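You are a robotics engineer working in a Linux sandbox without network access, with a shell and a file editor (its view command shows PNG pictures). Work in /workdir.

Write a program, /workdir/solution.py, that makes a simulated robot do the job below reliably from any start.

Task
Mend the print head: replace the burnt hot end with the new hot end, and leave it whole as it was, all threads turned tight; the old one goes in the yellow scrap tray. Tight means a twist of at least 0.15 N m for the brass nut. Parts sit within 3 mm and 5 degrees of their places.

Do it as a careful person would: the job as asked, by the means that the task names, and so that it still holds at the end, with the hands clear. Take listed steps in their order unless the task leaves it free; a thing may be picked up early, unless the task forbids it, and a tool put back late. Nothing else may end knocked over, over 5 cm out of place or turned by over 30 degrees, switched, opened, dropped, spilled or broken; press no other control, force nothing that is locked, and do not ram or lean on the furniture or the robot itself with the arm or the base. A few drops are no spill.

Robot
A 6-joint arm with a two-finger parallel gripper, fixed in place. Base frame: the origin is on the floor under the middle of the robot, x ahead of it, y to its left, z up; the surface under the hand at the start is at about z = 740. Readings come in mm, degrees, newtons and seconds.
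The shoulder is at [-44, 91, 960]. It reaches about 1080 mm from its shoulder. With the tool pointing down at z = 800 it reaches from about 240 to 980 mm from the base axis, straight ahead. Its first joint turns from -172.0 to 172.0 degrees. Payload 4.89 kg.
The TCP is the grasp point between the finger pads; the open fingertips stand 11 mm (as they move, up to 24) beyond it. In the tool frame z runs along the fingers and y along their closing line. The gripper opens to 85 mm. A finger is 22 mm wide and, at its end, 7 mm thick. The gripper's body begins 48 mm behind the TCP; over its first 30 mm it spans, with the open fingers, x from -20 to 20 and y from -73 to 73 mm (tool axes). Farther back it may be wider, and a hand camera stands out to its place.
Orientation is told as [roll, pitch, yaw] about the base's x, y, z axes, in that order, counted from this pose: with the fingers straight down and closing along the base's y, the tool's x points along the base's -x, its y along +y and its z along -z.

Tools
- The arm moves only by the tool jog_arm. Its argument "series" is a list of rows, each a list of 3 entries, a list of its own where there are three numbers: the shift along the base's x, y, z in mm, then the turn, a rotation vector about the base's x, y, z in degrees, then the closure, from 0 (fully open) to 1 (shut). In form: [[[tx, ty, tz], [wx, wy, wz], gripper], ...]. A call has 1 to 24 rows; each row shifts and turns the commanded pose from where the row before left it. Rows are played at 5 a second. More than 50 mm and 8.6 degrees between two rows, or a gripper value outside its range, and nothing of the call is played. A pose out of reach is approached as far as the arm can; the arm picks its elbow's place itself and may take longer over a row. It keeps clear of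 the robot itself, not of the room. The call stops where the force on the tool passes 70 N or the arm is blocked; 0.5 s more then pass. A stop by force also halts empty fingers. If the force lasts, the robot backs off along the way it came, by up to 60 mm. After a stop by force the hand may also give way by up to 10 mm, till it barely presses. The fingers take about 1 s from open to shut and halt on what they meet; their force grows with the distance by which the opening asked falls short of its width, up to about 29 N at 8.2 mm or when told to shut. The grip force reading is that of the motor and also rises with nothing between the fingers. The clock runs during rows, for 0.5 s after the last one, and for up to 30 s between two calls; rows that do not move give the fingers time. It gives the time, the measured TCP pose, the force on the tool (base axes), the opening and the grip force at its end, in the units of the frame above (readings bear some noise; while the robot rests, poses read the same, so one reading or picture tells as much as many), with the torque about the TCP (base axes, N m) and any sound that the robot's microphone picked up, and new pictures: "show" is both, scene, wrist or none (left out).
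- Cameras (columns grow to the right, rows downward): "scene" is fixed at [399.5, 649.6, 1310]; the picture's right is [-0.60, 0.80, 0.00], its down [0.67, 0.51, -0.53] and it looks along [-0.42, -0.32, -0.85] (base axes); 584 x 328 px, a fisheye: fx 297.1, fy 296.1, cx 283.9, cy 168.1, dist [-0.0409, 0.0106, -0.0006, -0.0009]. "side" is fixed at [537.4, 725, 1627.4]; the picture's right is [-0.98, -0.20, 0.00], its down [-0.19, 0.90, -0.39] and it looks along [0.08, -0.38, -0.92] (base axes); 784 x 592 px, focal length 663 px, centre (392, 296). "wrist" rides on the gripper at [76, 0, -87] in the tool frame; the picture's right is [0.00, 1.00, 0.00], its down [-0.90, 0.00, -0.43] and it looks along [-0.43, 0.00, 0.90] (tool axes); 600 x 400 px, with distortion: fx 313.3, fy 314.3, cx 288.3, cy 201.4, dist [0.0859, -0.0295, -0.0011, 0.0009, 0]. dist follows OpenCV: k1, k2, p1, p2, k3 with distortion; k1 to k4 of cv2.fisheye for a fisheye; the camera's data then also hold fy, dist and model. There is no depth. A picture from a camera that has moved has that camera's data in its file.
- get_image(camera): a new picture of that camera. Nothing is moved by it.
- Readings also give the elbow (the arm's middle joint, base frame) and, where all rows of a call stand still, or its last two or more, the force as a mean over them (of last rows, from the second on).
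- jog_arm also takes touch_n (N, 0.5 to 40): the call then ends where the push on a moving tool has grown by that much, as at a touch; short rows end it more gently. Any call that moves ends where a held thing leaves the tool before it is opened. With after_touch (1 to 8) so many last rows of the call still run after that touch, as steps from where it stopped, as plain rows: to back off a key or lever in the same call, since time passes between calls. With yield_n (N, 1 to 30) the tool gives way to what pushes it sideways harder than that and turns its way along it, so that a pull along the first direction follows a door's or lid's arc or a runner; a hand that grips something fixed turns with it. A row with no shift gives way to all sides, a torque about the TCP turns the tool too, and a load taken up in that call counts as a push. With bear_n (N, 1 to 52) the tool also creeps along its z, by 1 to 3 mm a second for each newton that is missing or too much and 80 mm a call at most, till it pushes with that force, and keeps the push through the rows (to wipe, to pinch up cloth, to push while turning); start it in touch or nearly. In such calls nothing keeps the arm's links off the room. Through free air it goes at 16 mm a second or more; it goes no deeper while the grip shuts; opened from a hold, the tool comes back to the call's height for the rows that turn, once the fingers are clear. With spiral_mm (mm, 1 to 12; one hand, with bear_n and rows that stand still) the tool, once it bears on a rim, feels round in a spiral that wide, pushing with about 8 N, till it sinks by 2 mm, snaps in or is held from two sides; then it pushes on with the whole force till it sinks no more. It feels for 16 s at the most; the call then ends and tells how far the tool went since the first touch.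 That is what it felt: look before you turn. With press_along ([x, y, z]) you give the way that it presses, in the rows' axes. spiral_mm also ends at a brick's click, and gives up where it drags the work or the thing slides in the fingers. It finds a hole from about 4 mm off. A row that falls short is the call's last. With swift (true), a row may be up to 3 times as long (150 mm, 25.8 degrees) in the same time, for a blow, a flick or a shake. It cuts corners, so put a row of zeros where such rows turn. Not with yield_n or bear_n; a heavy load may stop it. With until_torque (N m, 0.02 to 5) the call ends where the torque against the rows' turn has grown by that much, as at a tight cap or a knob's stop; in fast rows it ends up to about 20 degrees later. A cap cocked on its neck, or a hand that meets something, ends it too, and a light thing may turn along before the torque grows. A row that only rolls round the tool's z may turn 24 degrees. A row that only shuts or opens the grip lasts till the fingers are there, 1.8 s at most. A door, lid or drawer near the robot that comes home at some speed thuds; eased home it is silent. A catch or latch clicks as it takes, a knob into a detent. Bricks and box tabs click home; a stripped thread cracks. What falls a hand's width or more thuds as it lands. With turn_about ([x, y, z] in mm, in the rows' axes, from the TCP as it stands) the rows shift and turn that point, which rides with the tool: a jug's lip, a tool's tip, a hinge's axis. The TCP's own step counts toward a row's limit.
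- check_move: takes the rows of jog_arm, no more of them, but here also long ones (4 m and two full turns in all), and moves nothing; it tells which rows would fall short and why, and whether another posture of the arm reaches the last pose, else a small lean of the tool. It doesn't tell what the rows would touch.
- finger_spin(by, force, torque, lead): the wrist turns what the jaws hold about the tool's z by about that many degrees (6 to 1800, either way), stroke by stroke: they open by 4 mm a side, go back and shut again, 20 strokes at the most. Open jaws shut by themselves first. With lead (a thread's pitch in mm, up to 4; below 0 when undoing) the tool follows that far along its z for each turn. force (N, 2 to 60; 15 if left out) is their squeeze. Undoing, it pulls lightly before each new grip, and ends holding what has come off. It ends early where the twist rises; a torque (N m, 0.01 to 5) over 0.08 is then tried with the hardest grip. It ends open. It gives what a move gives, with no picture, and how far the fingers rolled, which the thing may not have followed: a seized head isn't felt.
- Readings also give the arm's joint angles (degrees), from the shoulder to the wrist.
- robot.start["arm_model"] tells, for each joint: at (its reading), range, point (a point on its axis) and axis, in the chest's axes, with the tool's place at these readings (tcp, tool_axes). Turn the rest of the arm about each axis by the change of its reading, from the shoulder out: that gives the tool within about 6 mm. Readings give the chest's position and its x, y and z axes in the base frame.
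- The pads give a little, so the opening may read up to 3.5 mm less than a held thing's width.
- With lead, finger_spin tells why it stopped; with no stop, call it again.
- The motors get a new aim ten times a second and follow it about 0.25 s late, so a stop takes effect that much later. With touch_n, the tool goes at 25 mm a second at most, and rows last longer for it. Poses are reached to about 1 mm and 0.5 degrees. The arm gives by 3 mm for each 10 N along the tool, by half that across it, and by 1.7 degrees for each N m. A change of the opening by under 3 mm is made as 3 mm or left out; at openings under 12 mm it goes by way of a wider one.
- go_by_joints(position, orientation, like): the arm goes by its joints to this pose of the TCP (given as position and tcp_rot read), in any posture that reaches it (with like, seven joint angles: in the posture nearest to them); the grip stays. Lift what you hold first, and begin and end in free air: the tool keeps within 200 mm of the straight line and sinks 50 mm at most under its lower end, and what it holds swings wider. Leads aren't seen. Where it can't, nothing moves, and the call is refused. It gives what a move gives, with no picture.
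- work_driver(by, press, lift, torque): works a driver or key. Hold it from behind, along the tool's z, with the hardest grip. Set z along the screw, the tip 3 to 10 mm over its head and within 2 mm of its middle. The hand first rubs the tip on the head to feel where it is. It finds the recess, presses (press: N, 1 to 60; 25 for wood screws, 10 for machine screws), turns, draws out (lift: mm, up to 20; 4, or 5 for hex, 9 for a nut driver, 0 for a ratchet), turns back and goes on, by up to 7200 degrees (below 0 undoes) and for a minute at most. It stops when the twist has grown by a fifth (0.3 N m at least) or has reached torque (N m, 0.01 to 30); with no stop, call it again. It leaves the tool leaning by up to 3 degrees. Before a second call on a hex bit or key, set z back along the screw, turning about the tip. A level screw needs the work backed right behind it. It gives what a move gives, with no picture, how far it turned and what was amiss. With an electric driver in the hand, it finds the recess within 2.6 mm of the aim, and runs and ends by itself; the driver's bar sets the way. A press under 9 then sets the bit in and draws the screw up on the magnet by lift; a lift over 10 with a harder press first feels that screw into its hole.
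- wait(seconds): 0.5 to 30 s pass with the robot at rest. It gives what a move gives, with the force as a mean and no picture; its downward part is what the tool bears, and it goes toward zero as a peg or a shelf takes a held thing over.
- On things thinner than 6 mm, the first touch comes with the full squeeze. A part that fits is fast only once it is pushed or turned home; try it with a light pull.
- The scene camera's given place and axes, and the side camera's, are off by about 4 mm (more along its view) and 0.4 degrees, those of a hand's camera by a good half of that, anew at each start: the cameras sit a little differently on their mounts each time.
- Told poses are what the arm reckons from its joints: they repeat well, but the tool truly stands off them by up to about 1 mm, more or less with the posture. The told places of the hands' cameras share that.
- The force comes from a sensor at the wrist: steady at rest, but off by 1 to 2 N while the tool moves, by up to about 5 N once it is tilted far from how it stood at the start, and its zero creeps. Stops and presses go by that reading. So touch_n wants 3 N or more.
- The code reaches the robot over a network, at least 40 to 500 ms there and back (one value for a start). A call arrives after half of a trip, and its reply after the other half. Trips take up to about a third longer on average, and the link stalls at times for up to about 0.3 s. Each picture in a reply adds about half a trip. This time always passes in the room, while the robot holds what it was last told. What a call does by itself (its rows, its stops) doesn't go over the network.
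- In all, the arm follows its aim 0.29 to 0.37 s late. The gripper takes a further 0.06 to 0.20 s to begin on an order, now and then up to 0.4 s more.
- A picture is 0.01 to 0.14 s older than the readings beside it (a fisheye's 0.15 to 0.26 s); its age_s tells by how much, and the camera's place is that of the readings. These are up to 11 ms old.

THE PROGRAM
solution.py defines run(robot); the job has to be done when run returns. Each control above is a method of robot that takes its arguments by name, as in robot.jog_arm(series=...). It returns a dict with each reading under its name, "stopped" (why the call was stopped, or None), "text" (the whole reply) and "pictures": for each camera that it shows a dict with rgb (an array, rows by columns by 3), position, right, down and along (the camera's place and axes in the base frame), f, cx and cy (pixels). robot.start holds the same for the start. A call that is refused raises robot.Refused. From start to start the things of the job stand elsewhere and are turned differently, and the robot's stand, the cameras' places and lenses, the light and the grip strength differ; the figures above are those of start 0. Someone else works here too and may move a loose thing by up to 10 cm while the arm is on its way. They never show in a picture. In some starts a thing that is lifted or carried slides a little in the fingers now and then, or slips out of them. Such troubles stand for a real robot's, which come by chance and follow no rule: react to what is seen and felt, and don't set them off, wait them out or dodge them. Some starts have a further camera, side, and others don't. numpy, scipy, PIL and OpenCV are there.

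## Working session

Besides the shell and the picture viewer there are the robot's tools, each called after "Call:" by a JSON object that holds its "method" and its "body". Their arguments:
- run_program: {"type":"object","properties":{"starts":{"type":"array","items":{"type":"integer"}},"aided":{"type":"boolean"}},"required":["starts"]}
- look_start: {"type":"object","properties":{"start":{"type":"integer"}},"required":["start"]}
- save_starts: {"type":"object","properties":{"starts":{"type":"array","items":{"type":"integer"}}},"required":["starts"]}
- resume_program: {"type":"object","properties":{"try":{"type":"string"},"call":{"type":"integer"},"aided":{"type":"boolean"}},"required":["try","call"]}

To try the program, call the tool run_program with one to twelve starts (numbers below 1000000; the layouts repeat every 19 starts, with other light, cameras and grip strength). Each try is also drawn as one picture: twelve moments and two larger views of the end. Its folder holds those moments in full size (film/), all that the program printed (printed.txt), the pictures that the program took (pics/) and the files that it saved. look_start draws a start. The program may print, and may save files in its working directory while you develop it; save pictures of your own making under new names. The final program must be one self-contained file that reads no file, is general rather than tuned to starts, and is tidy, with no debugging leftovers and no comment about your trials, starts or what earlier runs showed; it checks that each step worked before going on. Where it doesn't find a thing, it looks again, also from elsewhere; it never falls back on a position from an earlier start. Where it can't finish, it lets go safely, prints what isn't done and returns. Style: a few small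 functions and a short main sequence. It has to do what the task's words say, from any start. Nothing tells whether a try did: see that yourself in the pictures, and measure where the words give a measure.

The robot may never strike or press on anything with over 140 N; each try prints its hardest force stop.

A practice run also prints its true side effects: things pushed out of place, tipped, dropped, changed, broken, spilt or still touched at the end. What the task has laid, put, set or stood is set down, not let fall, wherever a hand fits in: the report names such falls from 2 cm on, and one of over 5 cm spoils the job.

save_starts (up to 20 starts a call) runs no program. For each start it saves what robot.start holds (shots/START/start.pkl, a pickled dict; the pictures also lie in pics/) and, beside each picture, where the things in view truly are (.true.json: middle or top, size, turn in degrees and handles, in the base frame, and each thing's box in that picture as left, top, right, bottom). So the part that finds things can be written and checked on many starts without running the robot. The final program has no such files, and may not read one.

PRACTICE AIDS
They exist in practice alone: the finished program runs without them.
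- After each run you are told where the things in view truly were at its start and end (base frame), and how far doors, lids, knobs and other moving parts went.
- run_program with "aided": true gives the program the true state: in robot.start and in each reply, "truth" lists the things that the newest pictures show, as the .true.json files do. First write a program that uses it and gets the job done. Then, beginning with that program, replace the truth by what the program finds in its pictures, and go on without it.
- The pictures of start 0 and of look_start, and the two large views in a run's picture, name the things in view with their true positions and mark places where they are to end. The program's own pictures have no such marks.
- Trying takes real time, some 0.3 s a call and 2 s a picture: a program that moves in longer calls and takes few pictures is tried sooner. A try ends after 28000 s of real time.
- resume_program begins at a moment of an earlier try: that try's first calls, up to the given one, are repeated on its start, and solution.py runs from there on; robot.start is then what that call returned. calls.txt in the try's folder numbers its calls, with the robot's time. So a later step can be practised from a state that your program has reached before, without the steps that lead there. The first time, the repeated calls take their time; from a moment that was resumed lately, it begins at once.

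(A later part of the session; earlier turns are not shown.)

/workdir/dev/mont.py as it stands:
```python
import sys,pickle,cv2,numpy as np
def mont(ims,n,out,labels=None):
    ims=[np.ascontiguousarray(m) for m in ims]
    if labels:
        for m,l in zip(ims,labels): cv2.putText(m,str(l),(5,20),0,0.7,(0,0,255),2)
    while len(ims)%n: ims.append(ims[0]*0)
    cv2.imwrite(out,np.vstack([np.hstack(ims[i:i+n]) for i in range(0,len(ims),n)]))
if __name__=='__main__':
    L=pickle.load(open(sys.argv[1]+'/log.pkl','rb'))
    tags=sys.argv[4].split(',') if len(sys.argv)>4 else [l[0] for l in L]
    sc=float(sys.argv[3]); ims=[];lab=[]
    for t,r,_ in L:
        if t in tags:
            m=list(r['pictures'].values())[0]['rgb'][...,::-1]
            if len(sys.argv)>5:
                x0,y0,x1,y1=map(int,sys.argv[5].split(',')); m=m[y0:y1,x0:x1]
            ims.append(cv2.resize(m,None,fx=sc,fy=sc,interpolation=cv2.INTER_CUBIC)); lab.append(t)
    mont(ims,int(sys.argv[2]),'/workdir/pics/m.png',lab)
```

View /workdir/runs/052_start5006/film.png

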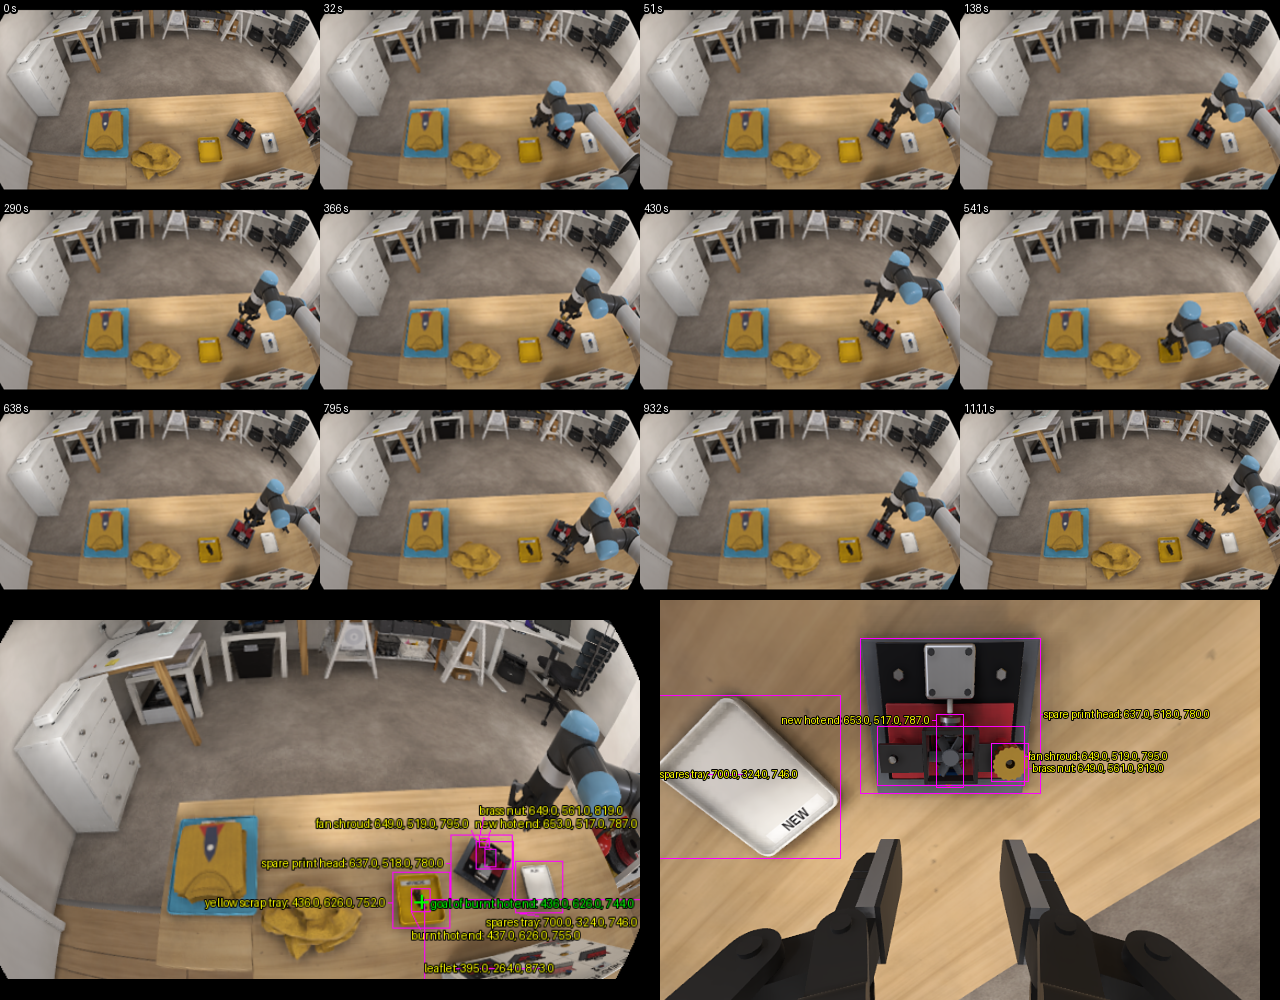

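Call:
{"method": "run_program", "body": {"starts": [5012,5013,5014,5015,5016,5017,5018,140021,273645,508112,731909,964433], "aided": false}}

```text
start 5012: the program ran to its end; ended at 696 s after 186 calls; force stops 0; side effects: none; picture: runs/053_start5012/film.png
truly, at the start (base frame, mm): spare print head middle [605.0, 565.0, 780.0], turned 129.0 degrees; new hot end middle [771.0, 439.0, 755.0], turned 157.0 degrees; fan shroud middle [614.0, 573.0, 795.0], turned 129.0 degrees; brass nut middle [587.0, 606.0, 819.0], turned 129.0 degrees; burnt hot end middle [617.0, 575.0, 787.0], turned 129.0 degrees; yellow scrap tray top [479.0, 693.0, 744.0], turned 139.0 degrees; leaflet middle [401.0, 411.0, 873.0], turned 130.0 degrees
truly, at the end (base frame, mm): spare print head middle [605.0, 565.0, 780.0], turned 129.0 degrees; new hot end middle [617.0, 576.0, 787.0], turned 129.0 degrees; fan shroud middle [614.0, 573.0, 795.0], turned 129.0 degrees; brass nut middle [587.0, 606.0, 819.0], turned -63.0 degrees; burnt hot end middle [478.0, 693.0, 755.0], turned 149.0 degrees; yellow scrap tray top [479.0, 693.0, 744.0], turned 139.0 degrees; yellow scrap tray middle [479.0, 693.0, 752.0], turned 139.0 degrees; leaflet middle [401.0, 411.0, 873.0], turned 130.0 degrees; spares tray middle [774.0, 447.0, 746.0], turned 157.0 degrees

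start 5013: the program ran to its end; ended at 622 s after 159 calls; force stops 0; side effects: none; picture: runs/053_start5013/film.png
truly, at the start (base frame, mm): spare print head middle [509.0, 469.0, 780.0], turned 147.0 degrees; new hot end middle [666.0, 380.0, 755.0], turned 135.0 degrees; fan shroud middle [516.0, 479.0, 795.0], turned 147.0 degrees; brass nut middle [480.0, 502.0, 819.0], turned 147.0 degrees; burnt hot end middle [518.0, 482.0, 787.0], turned 147.0 degrees; yellow scrap tray top [400.0, 633.0, 744.0], turned 152.0 degrees; leaflet middle [332.0, 324.0, 873.0], turned 133.0 degrees; spares tray middle [671.0, 385.0, 746.0], turned 135.0 degrees
truly, at the end (base frame, mm): spare print head middle [510.0, 469.0, 780.0], turned 147.0 degrees; new hot end middle [518.0, 482.0, 787.0], turned 147.0 degrees; fan shroud middle [516.0, 479.0, 795.0], turned 148.0 degrees; brass nut middle [480.0, 502.0, 819.0], turned -65.0 degrees; burnt hot end middle [400.0, 631.0, 755.0], turned 152.0 degrees; yellow scrap tray top [400.0, 633.0, 744.0], turned 152.0 degrees; leaflet middle [332.0, 324.0, 873.0], turned 133.0 degrees; spares tray middle [671.0, 385.0, 746.0], turned 135.0 degrees; yellow scrap tray middle [400.0, 633.0, 752.0], turned 152.0 degrees

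start 5014: the program ran to its end; ended at 648 s after 145 calls; force stops 0; side effects: none; picture: runs/053_start5014/film.png
truly, at the start (base frame, mm): spare print head middle [610.0, 428.0, 780.0], turned 149.0 degrees; new hot end middle [782.0, 332.0, 755.0], turned 141.0 degrees; fan shroud middle [616.0, 438.0, 795.0], turned 149.0 degrees; brass nut middle [579.0, 460.0, 819.0], turned 149.0 degrees; burnt hot end middle [618.0, 442.0, 787.0], turned 149.0 degrees; yellow scrap tray top [489.0, 603.0, 744.0], turned 145.0 degrees; leaflet middle [461.0, 269.0, 873.0], turned 141.0 degrees; spares tray middle [787.0, 338.0, 746.0], turned 141.0 degrees
truly, at the end (base frame, mm): spare print head middle [610.0, 428.0, 780.0], turned 149.0 degrees; new hot end middle [618.0, 441.0, 787.0], turned 150.0 degrees; fan shroud middle [616.0, 438.0, 795.0], turned 150.0 degrees; brass nut middle [579.0, 460.0, 819.0], turned -60.0 degrees; burnt hot end middle [489.0, 603.0, 755.0], turned 145.0 degrees; yellow scrap tray top [489.0, 603.0, 744.0], turned 145.0 degrees; leaflet middle [461.0, 269.0, 873.0], turned 141.0 degrees; spares tray middle [787.0, 338.0, 746.0], turned 141.0 degrees; yellow scrap tray middle [489.0, 603.0, 752.0], turned 145.0 degrees

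start 5015: the program ran to its end; ended at 620 s after 148 calls; force stops 0; side effects: none; picture: runs/053_start5015/film.png
truly, at the start (base frame, mm): spare print head middle [608.0, 509.0, 780.0], turned 160.0 degrees; new hot end middle [650.0, 290.0, 755.0], turned 144.0 degrees; fan shroud middle [612.0, 520.0, 795.0], turned 160.0 degrees; brass nut middle [571.0, 535.0, 819.0], turned 160.0 degrees; burnt hot end middle [613.0, 524.0, 787.0], turned 160.0 degrees; yellow scrap tray top [401.0, 574.0, 744.0], turned 140.0 degrees; leaflet middle [363.0, 237.0, 873.0], turned 132.0 degrees; spares tray middle [655.0, 297.0, 746.0], turned 144.0 degrees
truly, at the end (base frame, mm): spare print head middle [608.0, 509.0, 780.0], turned 160.0 degrees; new hot end middle [613.0, 524.0, 787.0], turned 161.0 degrees; fan shroud middle [611.0, 520.0, 795.0], turned 160.0 degrees; brass nut middle [571.0, 535.0, 819.0], turned -42.0 degrees; burnt hot end middle [401.0, 573.0, 755.0], turned 149.0 degrees; yellow scrap tray top [401.0, 574.0, 744.0], turned 140.0 degrees; yellow scrap tray middle [401.0, 574.0, 752.0], turned 140.0 degrees; spares tray middle [655.0, 297.0, 746.0], turned 144.0 degrees; leaflet middle [363.0, 237.0, 873.0], turned 132.0 degrees

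start 5016: the program ran to its end; ended at 783 s after 187 calls; force stops 0; side effects: none; picture: runs/053_start5016/film.png
truly, at the start (base frame, mm): spare print head middle [563.0, 331.0, 780.0], turned 109.0 degrees; new hot end middle [740.0, 220.0, 755.0], turned 137.0 degrees; fan shroud middle [575.0, 335.0, 795.0], turned 109.0 degrees; brass nut middle [561.0, 375.0, 819.0], turned 109.0 degrees; burnt hot end middle [578.0, 336.0, 787.0], turned 109.0 degrees; yellow scrap tray top [471.0, 534.0, 744.0], turned 130.0 degrees; leaflet middle [398.0, 182.0, 873.0], turned 136.0 degrees
truly, at the end (base frame, mm): spare print head middle [563.0, 331.0, 780.0], turned 109.0 degrees; new hot end middle [578.0, 337.0, 787.0], turned 109.0 degrees; fan shroud middle [574.0, 334.0, 795.0], turned 109.0 degrees; brass nut middle [560.0, 376.0, 819.0], turned 143.0 degrees; burnt hot end middle [471.0, 535.0, 755.0], turned 143.0 degrees; yellow scrap tray top [471.0, 534.0, 744.0], turned 130.0 degrees; leaflet middle [398.0, 182.0, 873.0], turned 136.0 degrees; spares tray middle [745.0, 226.0, 746.0], turned 137.0 degrees; yellow scrap tray middle [471.0, 534.0, 752.0], turned 130.0 degrees

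start 5017: the program ran to its end; ended at 703 s after 193 calls; force stops 0; side effects: none; picture: runs/053_start5017/film.png
truly, at the start (base frame, mm): spare print head middle [533.0, 478.0, 780.0], turned 152.0 degrees; new hot end middle [670.0, 373.0, 755.0], turned 134.0 degrees; fan shroud middle [539.0, 488.0, 795.0], turned 152.0 degrees; brass nut middle [501.0, 509.0, 819.0], turned 152.0 degrees; burnt hot end middle [541.0, 492.0, 787.0], turned 152.0 degrees; yellow scrap tray top [396.0, 664.0, 744.0], turned 118.0 degrees; leaflet middle [334.0, 310.0, 873.0], turned 138.0 degrees; yellow scrap tray middle [396.0, 664.0, 752.0], turned 118.0 degrees
truly, at the end (base frame, mm): spare print head middle [533.0, 478.0, 780.0], turned 152.0 degrees; new hot end middle [541.0, 492.0, 787.0], turned 152.0 degrees; fan shroud middle [538.0, 489.0, 795.0], turned 152.0 degrees; brass nut middle [501.0, 509.0, 819.0], turned 151.0 degrees; burnt hot end middle [395.0, 663.0, 755.0], turned 153.0 degrees; yellow scrap tray top [396.0, 664.0, 744.0], turned 118.0 degrees; spares tray middle [676.0, 379.0, 746.0], turned 134.0 degrees; leaflet middle [334.0, 310.0, 873.0], turned 138.0 degrees; yellow scrap tray middle [396.0, 664.0, 752.0], turned 118.0 degrees

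start 5018: the program ran to its end; ended at 1637 s after 558 calls; force stops 0; side effects: none; picture: runs/053_start5018/film.png
truly, at the start (base frame, mm): spare print head middle [584.0, 551.0, 780.0], turned 175.0 degrees; new hot end middle [734.0, 400.0, 755.0], turned 130.0 degrees; fan shroud middle [585.0, 563.0, 795.0], turned 175.0 degrees; brass nut middle [542.0, 567.0, 819.0], turned 175.0 degrees; burnt hot end middle [585.0, 567.0, 787.0], turned 175.0 degrees; yellow scrap tray top [432.0, 703.0, 744.0], turned 144.0 degrees; leaflet middle [392.0, 329.0, 873.0], turned 133.0 degrees; spares tray middle [740.0, 405.0, 746.0], turned 130.0 degrees; yellow scrap tray middle [432.0, 703.0, 752.0], turned 144.0 degrees
truly, at the end (base frame, mm): spare print head middle [584.0, 551.0, 780.0], turned 175.0 degrees; new hot end middle [585.0, 567.0, 787.0], turned -5.0 degrees; fan shroud middle [585.0, 563.0, 795.0], turned 175.0 degrees; brass nut middle [542.0, 567.0, 819.0], turned -57.0 degrees; burnt hot end middle [431.0, 703.0, 755.0], turned 153.0 degrees; yellow scrap tray top [432.0, 703.0, 744.0], turned 144.0 degrees; yellow scrap tray middle [432.0, 703.0, 752.0], turned 144.0 degrees; spares tray middle [740.0, 405.0, 746.0], turned 130.0 degrees; leaflet middle [392.0, 329.0, 873.0], turned 133.0 degrees

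start 140021: the program ran to its end; ended at 727 s after 193 calls; force stops 0; side effects: none; picture: runs/053_start140021/film.png
truly, at the start (base frame, mm): spare print head middle [651.0, 415.0, 780.0], turned 166.0 degrees; new hot end middle [788.0, 271.0, 755.0], turned 125.0 degrees; fan shroud middle [654.0, 426.0, 795.0], turned 166.0 degrees; brass nut middle [612.0, 437.0, 819.0], turned 166.0 degrees; burnt hot end middle [654.0, 430.0, 787.0], turned 166.0 degrees; yellow scrap tray top [498.0, 547.0, 744.0], turned 170.0 degrees; yellow t-shirt middle [302.0, 729.0, 771.0], its own corners (two of the hem, then the upper outer ends) [[258.0, 725.0, 742.0], [307.0, 758.0, 741.0], [340.0, 812.0, 741.0], [294.0, 669.0, 741.0]], the middle of its top edge [352.0, 757.0, 762.0], 20% lying open; yellow scrap tray middle [498.0, 547.0, 752.0], turned 170.0 degrees
truly, at the end (base frame, mm): spare print head middle [650.0, 415.0, 780.0], turned 166.0 degrees; new hot end middle [654.0, 431.0, 787.0], turned 166.0 degrees; fan shroud middle [654.0, 427.0, 795.0], turned 166.0 degrees; brass nut middle [612.0, 437.0, 819.0], turned -37.0 degrees; burnt hot end middle [499.0, 547.0, 755.0], turned 141.0 degrees; yellow scrap tray top [498.0, 547.0, 744.0], turned 170.0 degrees; yellow scrap tray middle [498.0, 547.0, 752.0], turned 170.0 degrees; spares tray middle [794.0, 276.0, 746.0], turned 125.0 degrees; leaflet middle [471.0, 198.0, 873.0], turned 137.0 degrees

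start 273645: the program ran to its end; ended at 638 s after 154 calls; force stops 0; side effects: none; picture: runs/053_start273645/film.png
truly, at the start (base frame, mm): spare print head middle [446.0, 483.0, 780.0], turned 114.0 degrees; new hot end middle [610.0, 379.0, 755.0], turned 114.0 degrees; fan shroud middle [457.0, 488.0, 795.0], turned 114.0 degrees; brass nut middle [439.0, 527.0, 819.0], turned 114.0 degrees; burnt hot end middle [460.0, 490.0, 787.0], turned 114.0 degrees; yellow scrap tray top [355.0, 654.0, 744.0], turned 137.0 degrees
truly, at the end (base frame, mm): spare print head middle [446.0, 483.0, 780.0], turned 115.0 degrees; new hot end middle [460.0, 490.0, 787.0], turned 115.0 degrees; fan shroud middle [456.0, 488.0, 795.0], turned 115.0 degrees; brass nut middle [439.0, 527.0, 819.0], turned -100.0 degrees; burnt hot end middle [354.0, 652.0, 755.0], turned 155.0 degrees; yellow scrap tray top [355.0, 654.0, 744.0], turned 137.0 degrees; yellow scrap tray middle [355.0, 654.0, 752.0], turned 137.0 degrees; spares tray middle [618.0, 383.0, 746.0], turned 114.0 degrees; leaflet middle [267.0, 297.0, 873.0], turned 131.0 degrees

start 508112: the program ran to its end; ended at 651 s after 165 calls; force stops 0; side effects: none; picture: runs/053_start508112/film.png
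truly, at the start (base frame, mm): spare print head middle [560.0, 420.0, 780.0], turned 118.0 degrees; new hot end middle [740.0, 286.0, 755.0], turned 153.0 degrees; fan shroud middle [571.0, 426.0, 795.0], turned 118.0 degrees; brass nut middle [551.0, 464.0, 819.0], turned 118.0 degrees; burnt hot end middle [574.0, 428.0, 787.0], turned 118.0 degrees; yellow scrap tray top [448.0, 563.0, 744.0], turned 153.0 degrees; leaflet middle [396.0, 255.0, 873.0], turned 136.0 degrees
truly, at the end (base frame, mm): spare print head middle [560.0, 420.0, 780.0], turned 118.0 degrees; new hot end middle [574.0, 427.0, 787.0], turned 118.0 degrees; fan shroud middle [571.0, 426.0, 795.0], turned 118.0 degrees; brass nut middle [550.0, 464.0, 819.0], turned -67.0 degrees; burnt hot end middle [449.0, 562.0, 755.0], turned 144.0 degrees; yellow scrap tray top [448.0, 563.0, 744.0], turned 153.0 degrees; leaflet middle [396.0, 255.0, 873.0], turned 136.0 degrees; yellow scrap tray middle [448.0, 563.0, 752.0], turned 153.0 degrees; spares tray middle [744.0, 294.0, 746.0], turned 153.0 degrees

start 731909: the program ran to its end; ended at 625 s after 155 calls; force stops 0; side effects: none; picture: runs/053_start731909/film.png
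truly, at the start (base frame, mm): spare print head middle [651.0, 415.0, 780.0], turned 166.0 degrees; new hot end middle [788.0, 271.0, 755.0], turned 125.0 degrees; fan shroud middle [654.0, 426.0, 795.0], turned 166.0 degrees; brass nut middle [612.0, 437.0, 819.0], turned 166.0 degrees; burnt hot end middle [654.0, 430.0, 787.0], turned 166.0 degrees; yellow scrap tray top [498.0, 547.0, 744.0], turned 170.0 degrees; yellow t-shirt middle [302.0, 729.0, 771.0], its own corners (two of the hem, then the upper outer ends) [[258.0, 725.0, 742.0], [307.0, 758.0, 741.0], [340.0, 812.0, 741.0], [294.0, 669.0, 741.0]], the middle of its top edge [352.0, 757.0, 762.0], 20% lying open
truly, at the end (base frame, mm): spare print head middle [650.0, 415.0, 780.0], turned 165.0 degrees; new hot end middle [655.0, 430.0, 787.0], turned 165.0 degrees; fan shroud middle [653.0, 426.0, 795.0], turned 165.0 degrees; brass nut middle [612.0, 437.0, 819.0], turned -36.0 degrees; burnt hot end middle [499.0, 547.0, 755.0], turned 141.0 degrees; yellow scrap tray top [498.0, 547.0, 744.0], turned 170.0 degrees; yellow scrap tray middle [498.0, 547.0, 752.0], turned 170.0 degrees; spares tray middle [794.0, 276.0, 746.0], turned 125.0 degrees; leaflet middle [471.0, 198.0, 873.0], turned 137.0 degrees

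start 964433: the program ran to its end; ended at 612 s after 152 calls; force stops 0; side effects: none; picture: runs/053_start964433/film.png
truly, at the start (base frame, mm): spare print head middle [543.0, 443.0, 780.0], turned 103.0 degrees; new hot end middle [697.0, 321.0, 755.0], turned 135.0 degrees; fan shroud middle [555.0, 446.0, 795.0], turned 103.0 degrees; brass nut middle [545.0, 488.0, 819.0], turned 103.0 degrees; burnt hot end middle [558.0, 447.0, 787.0], turned 103.0 degrees; yellow scrap tray top [417.0, 589.0, 744.0], turned 135.0 degrees; leaflet middle [364.0, 301.0, 873.0], turned 138.0 degrees; yellow scrap tray middle [417.0, 589.0, 752.0], turned 135.0 degrees
truly, at the end (base frame, mm): spare print head middle [543.0, 443.0, 780.0], turned 103.0 degrees; new hot end middle [559.0, 446.0, 787.0], turned 103.0 degrees; fan shroud middle [554.0, 446.0, 795.0], turned 103.0 degrees; brass nut middle [545.0, 488.0, 819.0], turned -76.0 degrees; burnt hot end middle [417.0, 589.0, 755.0], turned 149.0 degrees; yellow scrap tray top [417.0, 589.0, 744.0], turned 135.0 degrees; leaflet middle [364.0, 301.0, 873.0], turned 138.0 degrees; spares tray middle [703.0, 326.0, 746.0], turned 135.0 degrees; yellow scrap tray middle [417.0, 589.0, 752.0], turned 135.0 degrees
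```

```bash
cd /workdir && cmp solution.py runs/053_start5018/solution.py && echo same-solution; for d in runs/053_start*; do echo "$d: printed [$(head -3 $d/printed.txt)] spins $(grep -c finger_spin $d/calls.txt) pics $(grep -c get_image $d/calls.txt)"; done; ls runs/053_start5018/pics | wc -l; ls runs/053_start5018/pics | head -6; grep finger_spin runs/053_start5018/calls.txt
```

```text
same-solution
runs/053_start140021: printed [] spins 7 pics 41
runs/053_start273645: printed [] spins 8 pics 36
runs/053_start5012: printed [] spins 8 pics 42
runs/053_start5013: printed [] spins 8 pics 34
runs/053_start5014: printed [] spins 8 pics 34
runs/053_start5015: printed [] spins 7 pics 34
runs/053_start5016: printed [] spins 8 pics 48
runs/053_start5017: printed [] spins 7 pics 43
runs/053_start5018: printed [] spins 8 pics 149
runs/053_start508112: printed [] spins 8 pics 40
runs/053_start731909: printed [] spins 7 pics 34
runs/053_start964433: printed [] spins 8 pics 34
304
000_scene.json
000_scene.png
000_side.json
000_side.png
000_wrist.json
000_wrist.png
33 133.6 s finger_spin
37 199.5 s finger_spin
41 264.8 s finger_spin
43 284.2 s finger_spin
539 1506.9 s finger_spin
543 1556.6 s finger_spin
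546 1606.0 s finger_spin
550 1626.0 s finger_spin
```

View /workdir/runs/053_start5018/film.png

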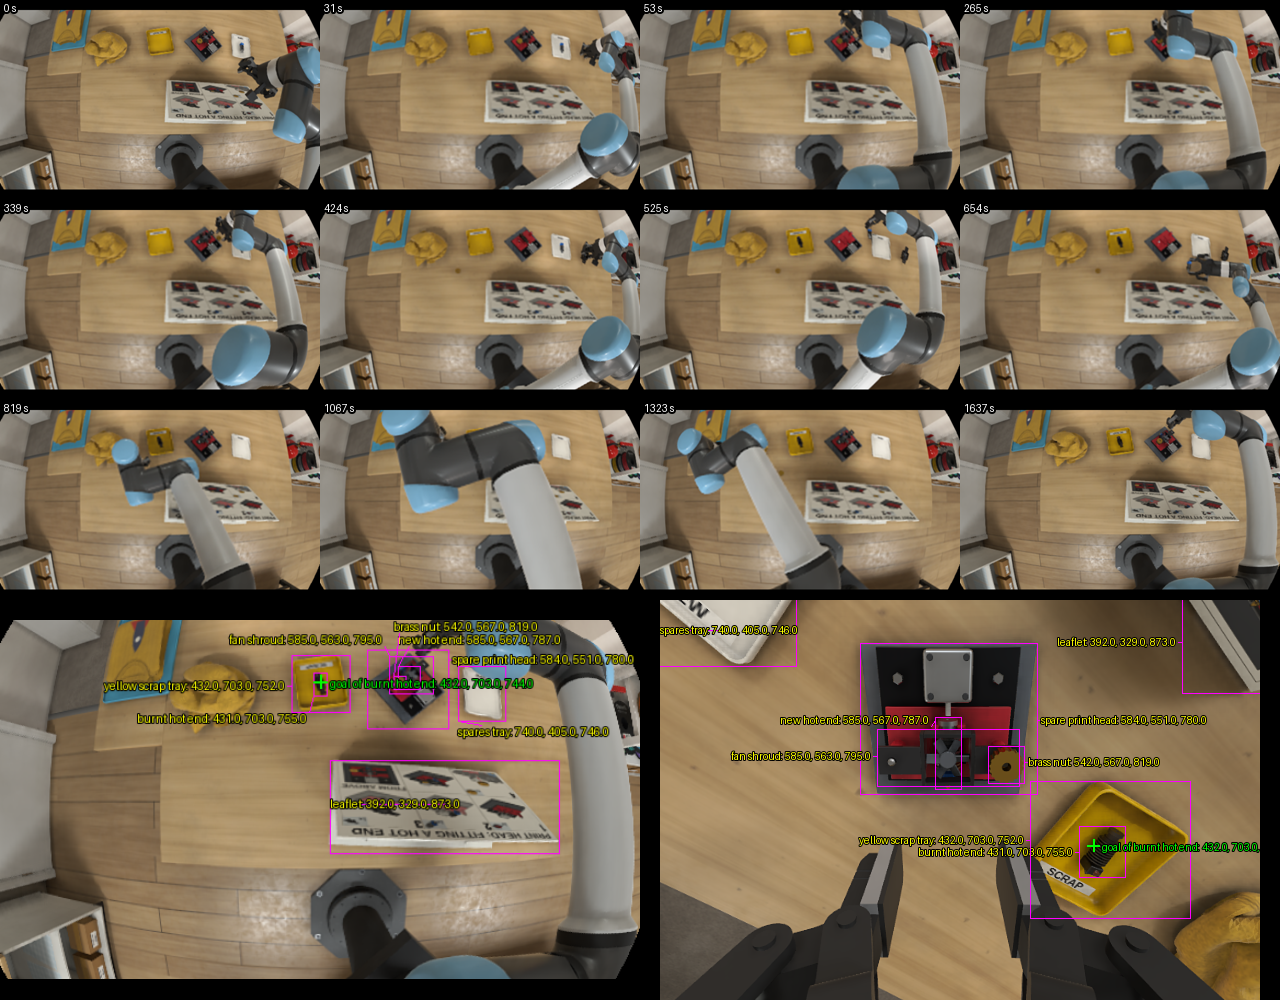

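```bash
cd /workdir && cat > /tmp/sheet.py <<'E'
import sys,glob,cv2,numpy as np,os
run,a,b,out=sys.argv[1],int(sys.argv[2]),int(sys.argv[3]),sys.argv[4]
fs=sorted(glob.glob(f'runs/{run}/pics/*_wrist.png'))[a:b]
t=[]
for f in fs:
    im=cv2.resize(cv2.imread(f),(200,133),interpolation=cv2.INTER_AREA)
    cv2.putText(im,os.path.basename(f)[:3],(2,12),0,0.42,(0,255,255),1); t.append(im)
while len(t)%8: t.append(np.zeros_like(t[0]))
cv2.imwrite(out,np.vstack([np.hstack(t[i:i+8]) for i in range(0,len(t),8)]))
E
python3 /tmp/sheet.py 053_start5018 10 82 /tmp/s5018a.png; python3 /tmp/sheet.py 053_start5018 82 154 /tmp/s5018b.png
```

```text
(no output)
```

View /tmp/s5018a.png

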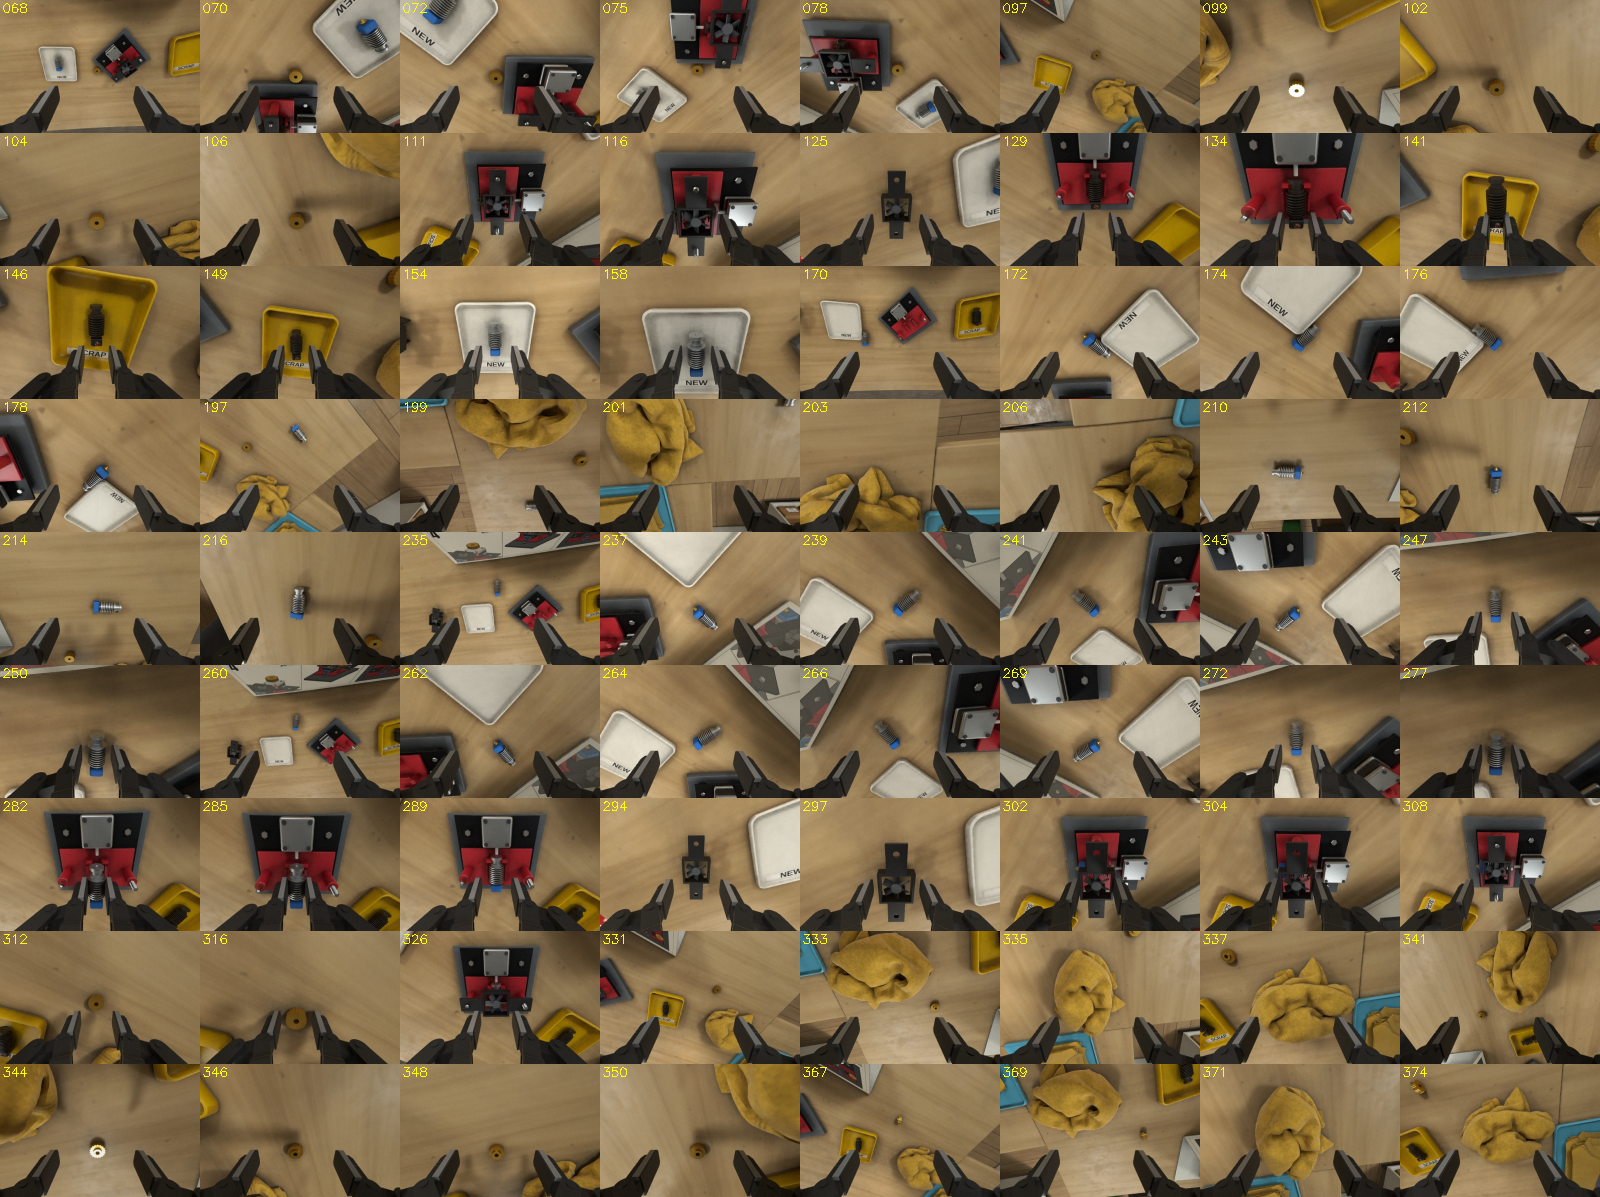

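View /tmp/s5018b.png

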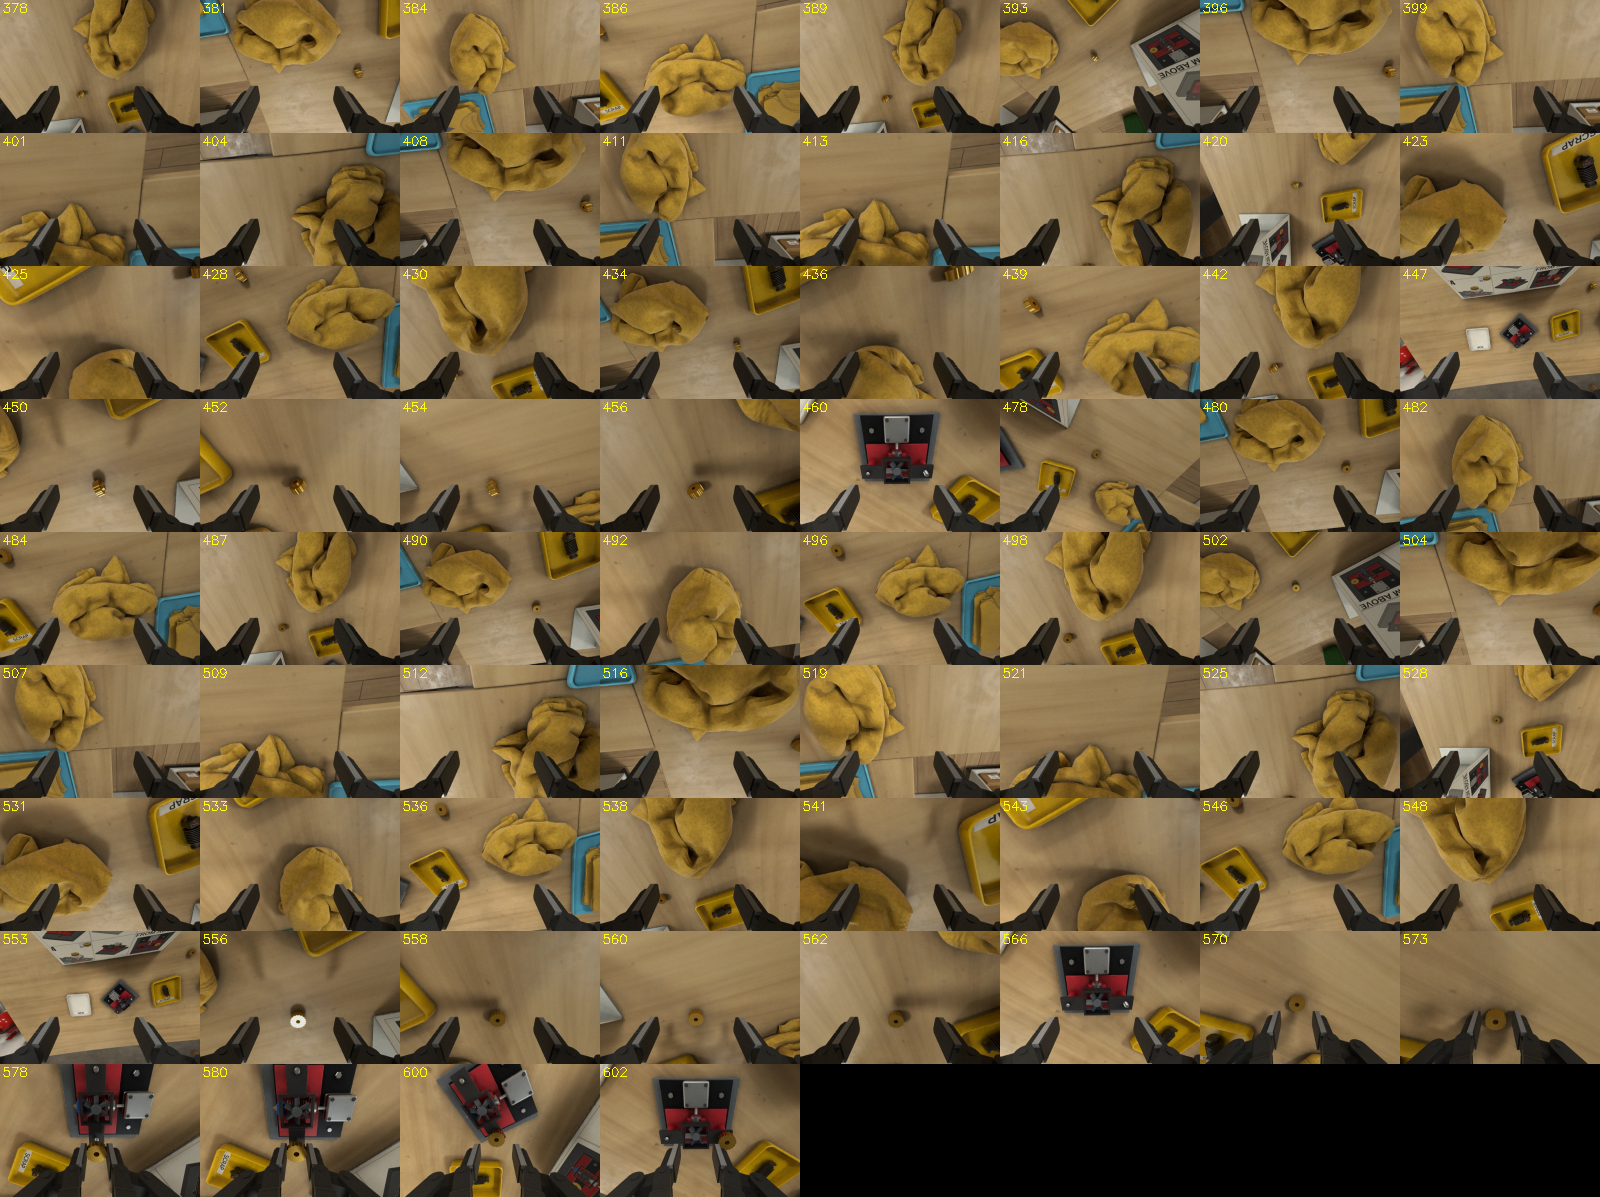

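```bash
cd /workdir && cp solution.py dev/final_b.py && cat dev/src/z_dev.py && cat dev/rl.py && cat runs/053_start5018/pics/367_wrist.json | head -c 900
```

```text
# ================= development logging
import pickle as _pk, time as _tm, sys as _sys, zlib as _zl
_L = {'views': [], 'txt': [], 'truth': {}, 'n': 0, 'ev': [], 'search': [], 'drops': {}}
def _say(*a):
    _L['txt'].append(' '.join(str(x) for x in a))
def _f(m): return f"({m[0,3]:.1f},{m[1,3]:.1f},{m[2,3]:.1f}|{heading(m):.0f} t{slant(m[:3,2]):.0f})"
def _tag(depth=2):
    st = []; f = _sys._getframe(depth)
    while f and f.f_code.co_name != 'run':
        if not f.f_code.co_name.startswith(('_', '<')) and f.f_code.co_name not in ('jog', 'follow', 'move', 'look_from', 'call'): st.append(f.f_code.co_name)
        f = f.f_back
    return '.'.join(st[::-1])
class _Spy:
    def __init__(s, r):
        s.r = r; s.start = r.start; s.Refused = r.Refused; s.last = r.start
        s.rng = np.random.default_rng(_zl.crc32(str(r.start['position']).encode() + r.start['pictures']['wrist']['rgb'].tobytes()[:999]) + DEV.get('seed', 0)) if 'pictures' in r.start and r.start['pictures'] else np.random.default_rng(0)
    def __getattr__(s, name):
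        def call(**kw):
            tag = _tag(1); B = _B[0] if _B else None
            if name == 'jog_arm' and B and B.held and DEV.get('drop') and tag.endswith(('travel', 'take_hold')) and len(kw['series']) > 3 and B.arm.width > 5:
                key = (B.held.name, tag.split('.')[0])
                if _L['drops'].get(key, 0) < DEV.get('most', 1) and s.rng.random() < DEV['drop'] * (0.2 if tag.endswith('take_hold') else 1) and B.held.name.split()[0] in DEV.get('parts', 'brass fan burnt new'):
                    _L['drops'][key] = _L['drops'].get(key, 0) + 1
                    rows = kw['series']; k = int(s.rng.integers(1, len(rows))); c = 1 - (B.arm.width + 8) / 85
                    s.r.jog_arm(series=rows[:max(k - 1, 0)] + [[a, b, c] for a, b, _ in rows[max(k - 1, 0):k + 2]]); _L['n'] += 1
                    kw = dict(series=[[[0, 0, 0], [0, 0, 0], 1.0]] * 2)
                    r = s.r.jog_arm(**kw); _L['n'] += 1; s.last = r
                    _say(_L['n'], '## DROP', key, r['position'], r['width']); _L['ev'].append(f"drop@{_L['n']}")
                    return dict(r, stopped='dev drop')
            r = getattr(s.r, name)(**kw); _L['n'] += 1
            for t in r.get('truth') or []:
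                if 'centre' in t and name == 'get_image':
                    o = _L['truth'].get(t['name'])
                    if o and t['name'] in ('spare print head', 'yellow scrap tray', 'spares tray', 'leaflet') and np.linalg.norm(np.subtract(o['centre'], t['centre'])) > 2.5:
                        _say('   ## MOVED', t['name'], o['centre'], o['yaw'], '->', t['centre'], t['yaw']); _L['ev'].append(f"moved {t['name']}@{_L['n']}")
                    _L['truth'][t['name']] = t
            if name == 'get_image':
                p = {k: v for k, v in r['pictures']['wrist'].items() if k != 'rgb'}
                _L['views'].append(dict(p, n=_L['n'], tag=tag, last={k: v for k, v in s.last.items() if k not in ('pictures', 'truth')}, truth=r.get('truth'), est={t.name: None if t.place is None else t.place.copy() for t in B.bases + B.parts}, known=[t.name for t in B.bases + B.parts if t.place is not None and not t.lost], mount=B.mount.copy(), gains=B.gains, held=B.held and B.held.name, table=B.table))
                _say(_L['n'], tag, 'PIC')
            elif 'position' in r:
                s.last = r
                _say(_L['n'], tag, f"t{r['time']:.0f}", r['position'], r['tcp_rot'], 'F', r['contact_force'], 'w', r['width'], ('STOP ' + r['stopped'][:70]) if r['stopped'] else '', ('rolled %s' % r.get('fingers rolled')) if name == 'finger_spin' else '')
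                if r['stopped'] and 'left the tool' in r['stopped']: _L['ev'].append(f"slip@{_L['n']}"); _say('   ## SLIP', B.held and B.held.name)
                if tag.endswith('is_caught.feel'): _L['ev'].append('caught' if r['stopped'] else 'poke')
                if 'spiral_mm' in kw: _L['ev'].append(f"spiral {B.held.name.split()[0]}")
            return r
        return call
_B = []
_init, _judge, _run, _search, _hints, _choose, _hold, _look = Bench.__init__, judge, run, search, Bench.hints, choose_grasp, check_hold, Bench.look
def _i(self, robot): _init(self, robot); _B.append(self)
Bench.__init__ = _i
def _lk(self):
    v = _look(self); v.index = len(_L['views']) - 1; return v
Bench.look = _lk
def _true(thing, place):
    t = _L['truth'].get({'print head': 'spare print head', 'scrap tray': 'yellow scrap tray'}.get(thing.name, thing.name))
    if not t: return ''
    d = apply(place, thing.shape.centre) - t['centre']
    return f"true yaw {t['yaw']-90:.0f} t{t['tilt']} err {np.round(d, 1).tolist()}"
def judge(views, shape, guess, *a, **k):
    out = place, q = _judge(views, shape, guess, *a, **k)
    if len(views) == 1:
        thing = [t for t in _B[0].bases + _B[0].parts if t.shape is shape][0]
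        _say('      judge', thing.name, _f(place), f"q {q:.2f} moved {gap(place, guess):.1f}", _true(thing, place))
    return out
def search(views, shape, spot, scene, table):
    B = _B[0]; part = [p for p in B.parts if p.shape is shape][0]; t0 = _tm.process_time()
    both = list(_search(views, shape, spot, scene, table)); out = both[::-1] if both[1][1] > 1.25 * both[0][1] else both
    _L['search'].append(dict(views=[v.index for v in views], part=part.name, spot=spot, table=table, found=out, truth=_L['truth'].get(part.name), scene={t.name: t.place.copy() for t in B.bases + B.parts if t.place is not None and not t.lost}))
    _say('   ## search', len(_L['search']) - 1, part.name, _f(out[0][0]), 'q', [round(float(o[1]), 2) for o in out[:3]], _true(part, out[0][0]), f"{_tm.process_time()-t0:.0f}s")
    return both
_fl = Bench.find_leaflet
def _l(self):
    _fl(self); t = _L['truth'].get('leaflet'); p = self.leaflet.place
    if p is None: _L['ev'].append('NO LEAFLET')
    elif t:
        P = pose((*t['centre'][:2], self.table), t['yaw'] - 90) @ pose((96.5, 0, 0))
        if gap(P, p) > 8 or angle_between(P, p) > 2: _L['ev'].append(f'leaflet err {gap(P, p):.0f} {angle_between(P, p):.0f}')
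Bench.find_leaflet = _l
def _h(self, part, view):
    for spot in _hints(self, part, view):
        t = _L['truth'].get(part.name); _say('      hint', _f(spot), t and t['centre']); yield spot
Bench.hints = _h
def choose_grasp(bench, part):
    t0 = _tm.process_time(); g, w, o, st = _choose(bench, part); c, up = best_side(part, g, w, part.place[2, :3])
    _say('   ## grasp', part.name, 'w', w, o, f"tilt {slant(-(part.place @ g)[:3, 2]):.0f} cost {c:.0f} up {np.round(up, 1).tolist()} laytilt {slant(-g[:3, 2], up):.0f} {_tm.process_time()-t0:.0f}s"); return g, w, o, st
def check_hold(bench, view):
    _hold(bench, view); off = bench.in_hand @ bench.held.grip
    _say('      hold', bench.held.name, np.round(off[:3, 3], 1).tolist(), np.round(turn_between(np.eye(4), off), 1).tolist(), _true(bench.held, view.tool @ bench.in_hand))
def _state(B):
    keep = ('place', 'lost', 'on_head')
    return dict(n=_L['n'], things={t.name: {k: getattr(t, k) for k in keep if hasattr(t, k)} for t in B.bases + B.parts + (B.leaflet,)}, makeshift=B.makeshift, table=B.table, mount=B.mount, gains=B.gains, bare=np.packbits(B.bare),
                held=B.held and B.held.name, in_hand=B.in_hand, held_width=B.held_width, arm={k: v for k, v in vars(B.arm).items() if k not in ('robot', 'reading')}, reading={k: v for k, v in B.arm.reading.items() if k not in ('pictures', 'truth')}, truth=dict(_L['truth']))
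def restore(S, robot=None):
    real = Arm.__init__; Arm.__init__ = lambda s, r: None; B = Bench(robot); Arm.__init__ = real
    vars(B.arm).update(S['arm'], robot=robot, reading=robot.start if robot else S['reading'])
    B.makeshift = S.get('makeshift', False)
    for t in B.bases + B.parts + (B.leaflet,):
        vars(t).update(S['things'].get(t.name, {}))
        if t.name == S['held']: B.held = t
    for k in ('table', 'mount', 'gains', 'in_hand', 'held_width'): setattr(B, k, S[k])
    B.bare = np.unpackbits(S['bare'])[:B.bare.size].reshape(B.bare.shape) > 0; _L['truth'] = dict(S['truth'])
    return B
def _keep(f):
    def _w(bench, *a, **k):
        _L.setdefault('states', []).append(dict(_state(bench), at=f.__name__, part=a[0].name if a and isinstance(a[0], Thing) else bench.held and bench.held.name)); return f(bench, *a, **k)
    return _w
grab, set_down, insert, start_nut, withdraw, choose_grasp = map(_keep, (grab, set_down, insert, start_nut, withdraw, choose_grasp))
def run(robot):
    t0 = _tm.process_time(); spy = _Spy(robot)
    try: (DEV.get('run') or _run)(spy)
    finally:
        open('dev.txt', 'w').write('\n'.join(_L['txt']) + '\n'); _pk.dump(_L['views'], open('views.pkl', 'wb')); _pk.dump(_L['search'], open('search.pkl', 'wb')); _pk.dump(_L.get('states'), open('states.pkl', 'wb'))
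        print(f"t {spy.last['time']:.0f} cpu {_tm.process_time()-t0:.0f} pics {len(_L['views'])}", ' '.join(_L['ev']))
import pickle,cv2,numpy as np,glob,sys,time
from mont import mont
exec(''.join(open(f).read() for f in sorted(glob.glob('/workdir/dev/src/[a-e]_*.py'))))
np.set_printoptions(precision=2,suppress=True,linewidth=200)
def tool_pose(r):
    a,b,c=r['tcp_rot']; return pose(r['position'],c,b,a)@DOWN
def recs(run):
    L=pickle.load(open(f'/workdir/runs/{run}/views.pkl','rb'))
    F=[f for f in sorted(glob.glob(f'/workdir/runs/{run}/pics/*_wrist.png')) if not f.endswith('000_wrist.png')]
    if len(F)!=len(L): print('pics',len(F),len(L))
    for p,f in zip(L,F): p['file']=f
    return L
def V(p,mount=None,gains=None):
    q=dict(p,rgb=cv2.imread(p['file'])[...,::-1].copy())
    return View(q,tool_pose(p['last']),p['last']['width'],p['mount'] if mount is None else mount,gains if gains is not None else p['gains'] if p['gains'] is not None else white_balance(q['rgb']))
def overlay(v,scene,scale=2,crop=None,hand=False,size=None,only=None):
    m=np.clip(v.image[...,::-1]-20,0,255); m=cv2.resize((255*(m/255.)**0.7).astype(np.uint8),None,fx=scale,fy=scale,interpolation=cv2.INTER_CUBIC)
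    def dot(uv,c):
        for u in (uv+0.5)*scale-0.5: cv2.circle(m,(int(u[0]*16),int(u[1]*16)),12,c,-1,cv2.LINE_AA,4)
    for i,(s,p) in enumerate(scene[:only]):
        e=edges_of(v,s,p,scene[:i]+scene[i+1:],3)
        if e is None: continue
        uv=v.project(apply(p,e[0])); good=(e[3]*(abs(e[2])<1)).max(1)>0.15
        dot(uv[good],(0,255,0)); dot(uv[~good],(255,0,255))
    if hand:
        s,p=v.hand; pts,_,_=s.outline(apply(np.linalg.inv(p),v.eye),2); dot(v.project(apply(p,pts)),(255,255,0))
    if size:
        s,p=scene[0]; c=v.project(apply(p,s.corners.mean(0))).astype(int); x=np.clip(c[0]-size//2,0,600-size); y=np.clip(c[1]-size//2,0,400-size); crop=(x,y,x+size,y+size)
    if crop: m=m[crop[1]*scale:crop[3]*scale,crop[0]*scale:crop[2]*scale]
    return m

def load_state(run,at=None,k=-1):
    src=open('/workdir/dev/src/z_dev.py').read(); g=globals(); g.setdefault('_L',{})
    exec(src[src.index('def restore'):src.index('def _keep')],g)
    S=[s for s in pickle.load(open(f'/workdir/runs/{run}/states.pkl','rb')) if at in (None,s['at'])][k]
    return restore(S),S
SHAPES={'print head':HEAD,'scrap tray':SCRAP_TRAY,'spares tray':SPARES_TRAY,'brass nut':NUT,'fan shroud':SHROUD,'burnt hot end':BURNT,'leaflet':LEAFLET,'new hot end':NEW}
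_rc={}
def case(run,k):
    if run not in _rc: _rc[run]=recs(run),pickle.load(open(f'/workdir/runs/{run}/search.pkl','rb'))
    L,S=_rc[run]; s=dict(S[k]); s['V']=[V(L[i]) for i in s['views']]; s['shape']=SHAPES[s['part']]; s['S']=[(SHAPES[n],p) for n,p in s['scene'].items()]
    return s
def crop(v,img,c,half,size=250):
    u=v.project(np.array(c,float)); h=half*313/np.linalg.norm(v.eye-c); k=size/(2*h)
    M=np.array([[k,0,size/2-k*u[0]],[0,k,size/2-k*u[1]]])
    return cv2.warpAffine(img,M,(size,size),flags=cv2.INTER_LINEAR),M
def rgb8(v): return (255*(np.clip(v.image[...,::-1]-20,0,255)/255.)**0.7).astype(np.uint8)
def draw(v,m,M,shape,place,scene,col=(0,255,0)):
    e=edges_of(v,shape,place,scene,3)
    if e is None: return
    good=(e[3]*(abs(e[2])<1)).max(1)>0.15
    for u,g in zip(v.project(apply(place,e[0]))@M[:,:2].T+M[:,2],good): cv2.circle(m,(int(u[0]*16),int(u[1]*16)),14,col if g else (255,0,255),-1,cv2.LINE_AA,4)
import json
MOUNT0=np.eye(4); MOUNT0[:3]=np.transpose([[0,1,0],[-.9026,0,-.4305],[-.4305,0,.9026],[76,0,-87]])
def pview(run,n,width=85,gains=None):
    d=f'/workdir/runs/{run}/pics/'
    p=json.load(open(d+f'{n:03d}_wrist.json')); p['rgb']=cv2.imread(d+f'{n:03d}_wrist.png')[...,::-1].copy()
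    cam=np.eye(4); cam[:3]=np.transpose([p[k] for k in ('right','down','along','position')])
    first=[f for f in sorted(glob.glob(d+'*_wrist.png'))][1]
    return View(p,cam@inverse(MOUNT0),width,np.eye(4),white_balance(cv2.imread(first)[...,::-1]) if gains is None else gains)
{"position": [230.6, 537.0, 1085.9], "right": [-0.9524, 0.3048, 0.0021], "down": [0.2756, 0.8582, 0.4331], "along": [0.1302, 0.4131, -0.9013], "f": 313.3, "cx": 288.3, "cy": 201.4, "fy": 314.3, "dist": [0.0859, -0.0295, -0.0011, 0.0009, 0], "model": "radial", "age_s": 0.033}
```

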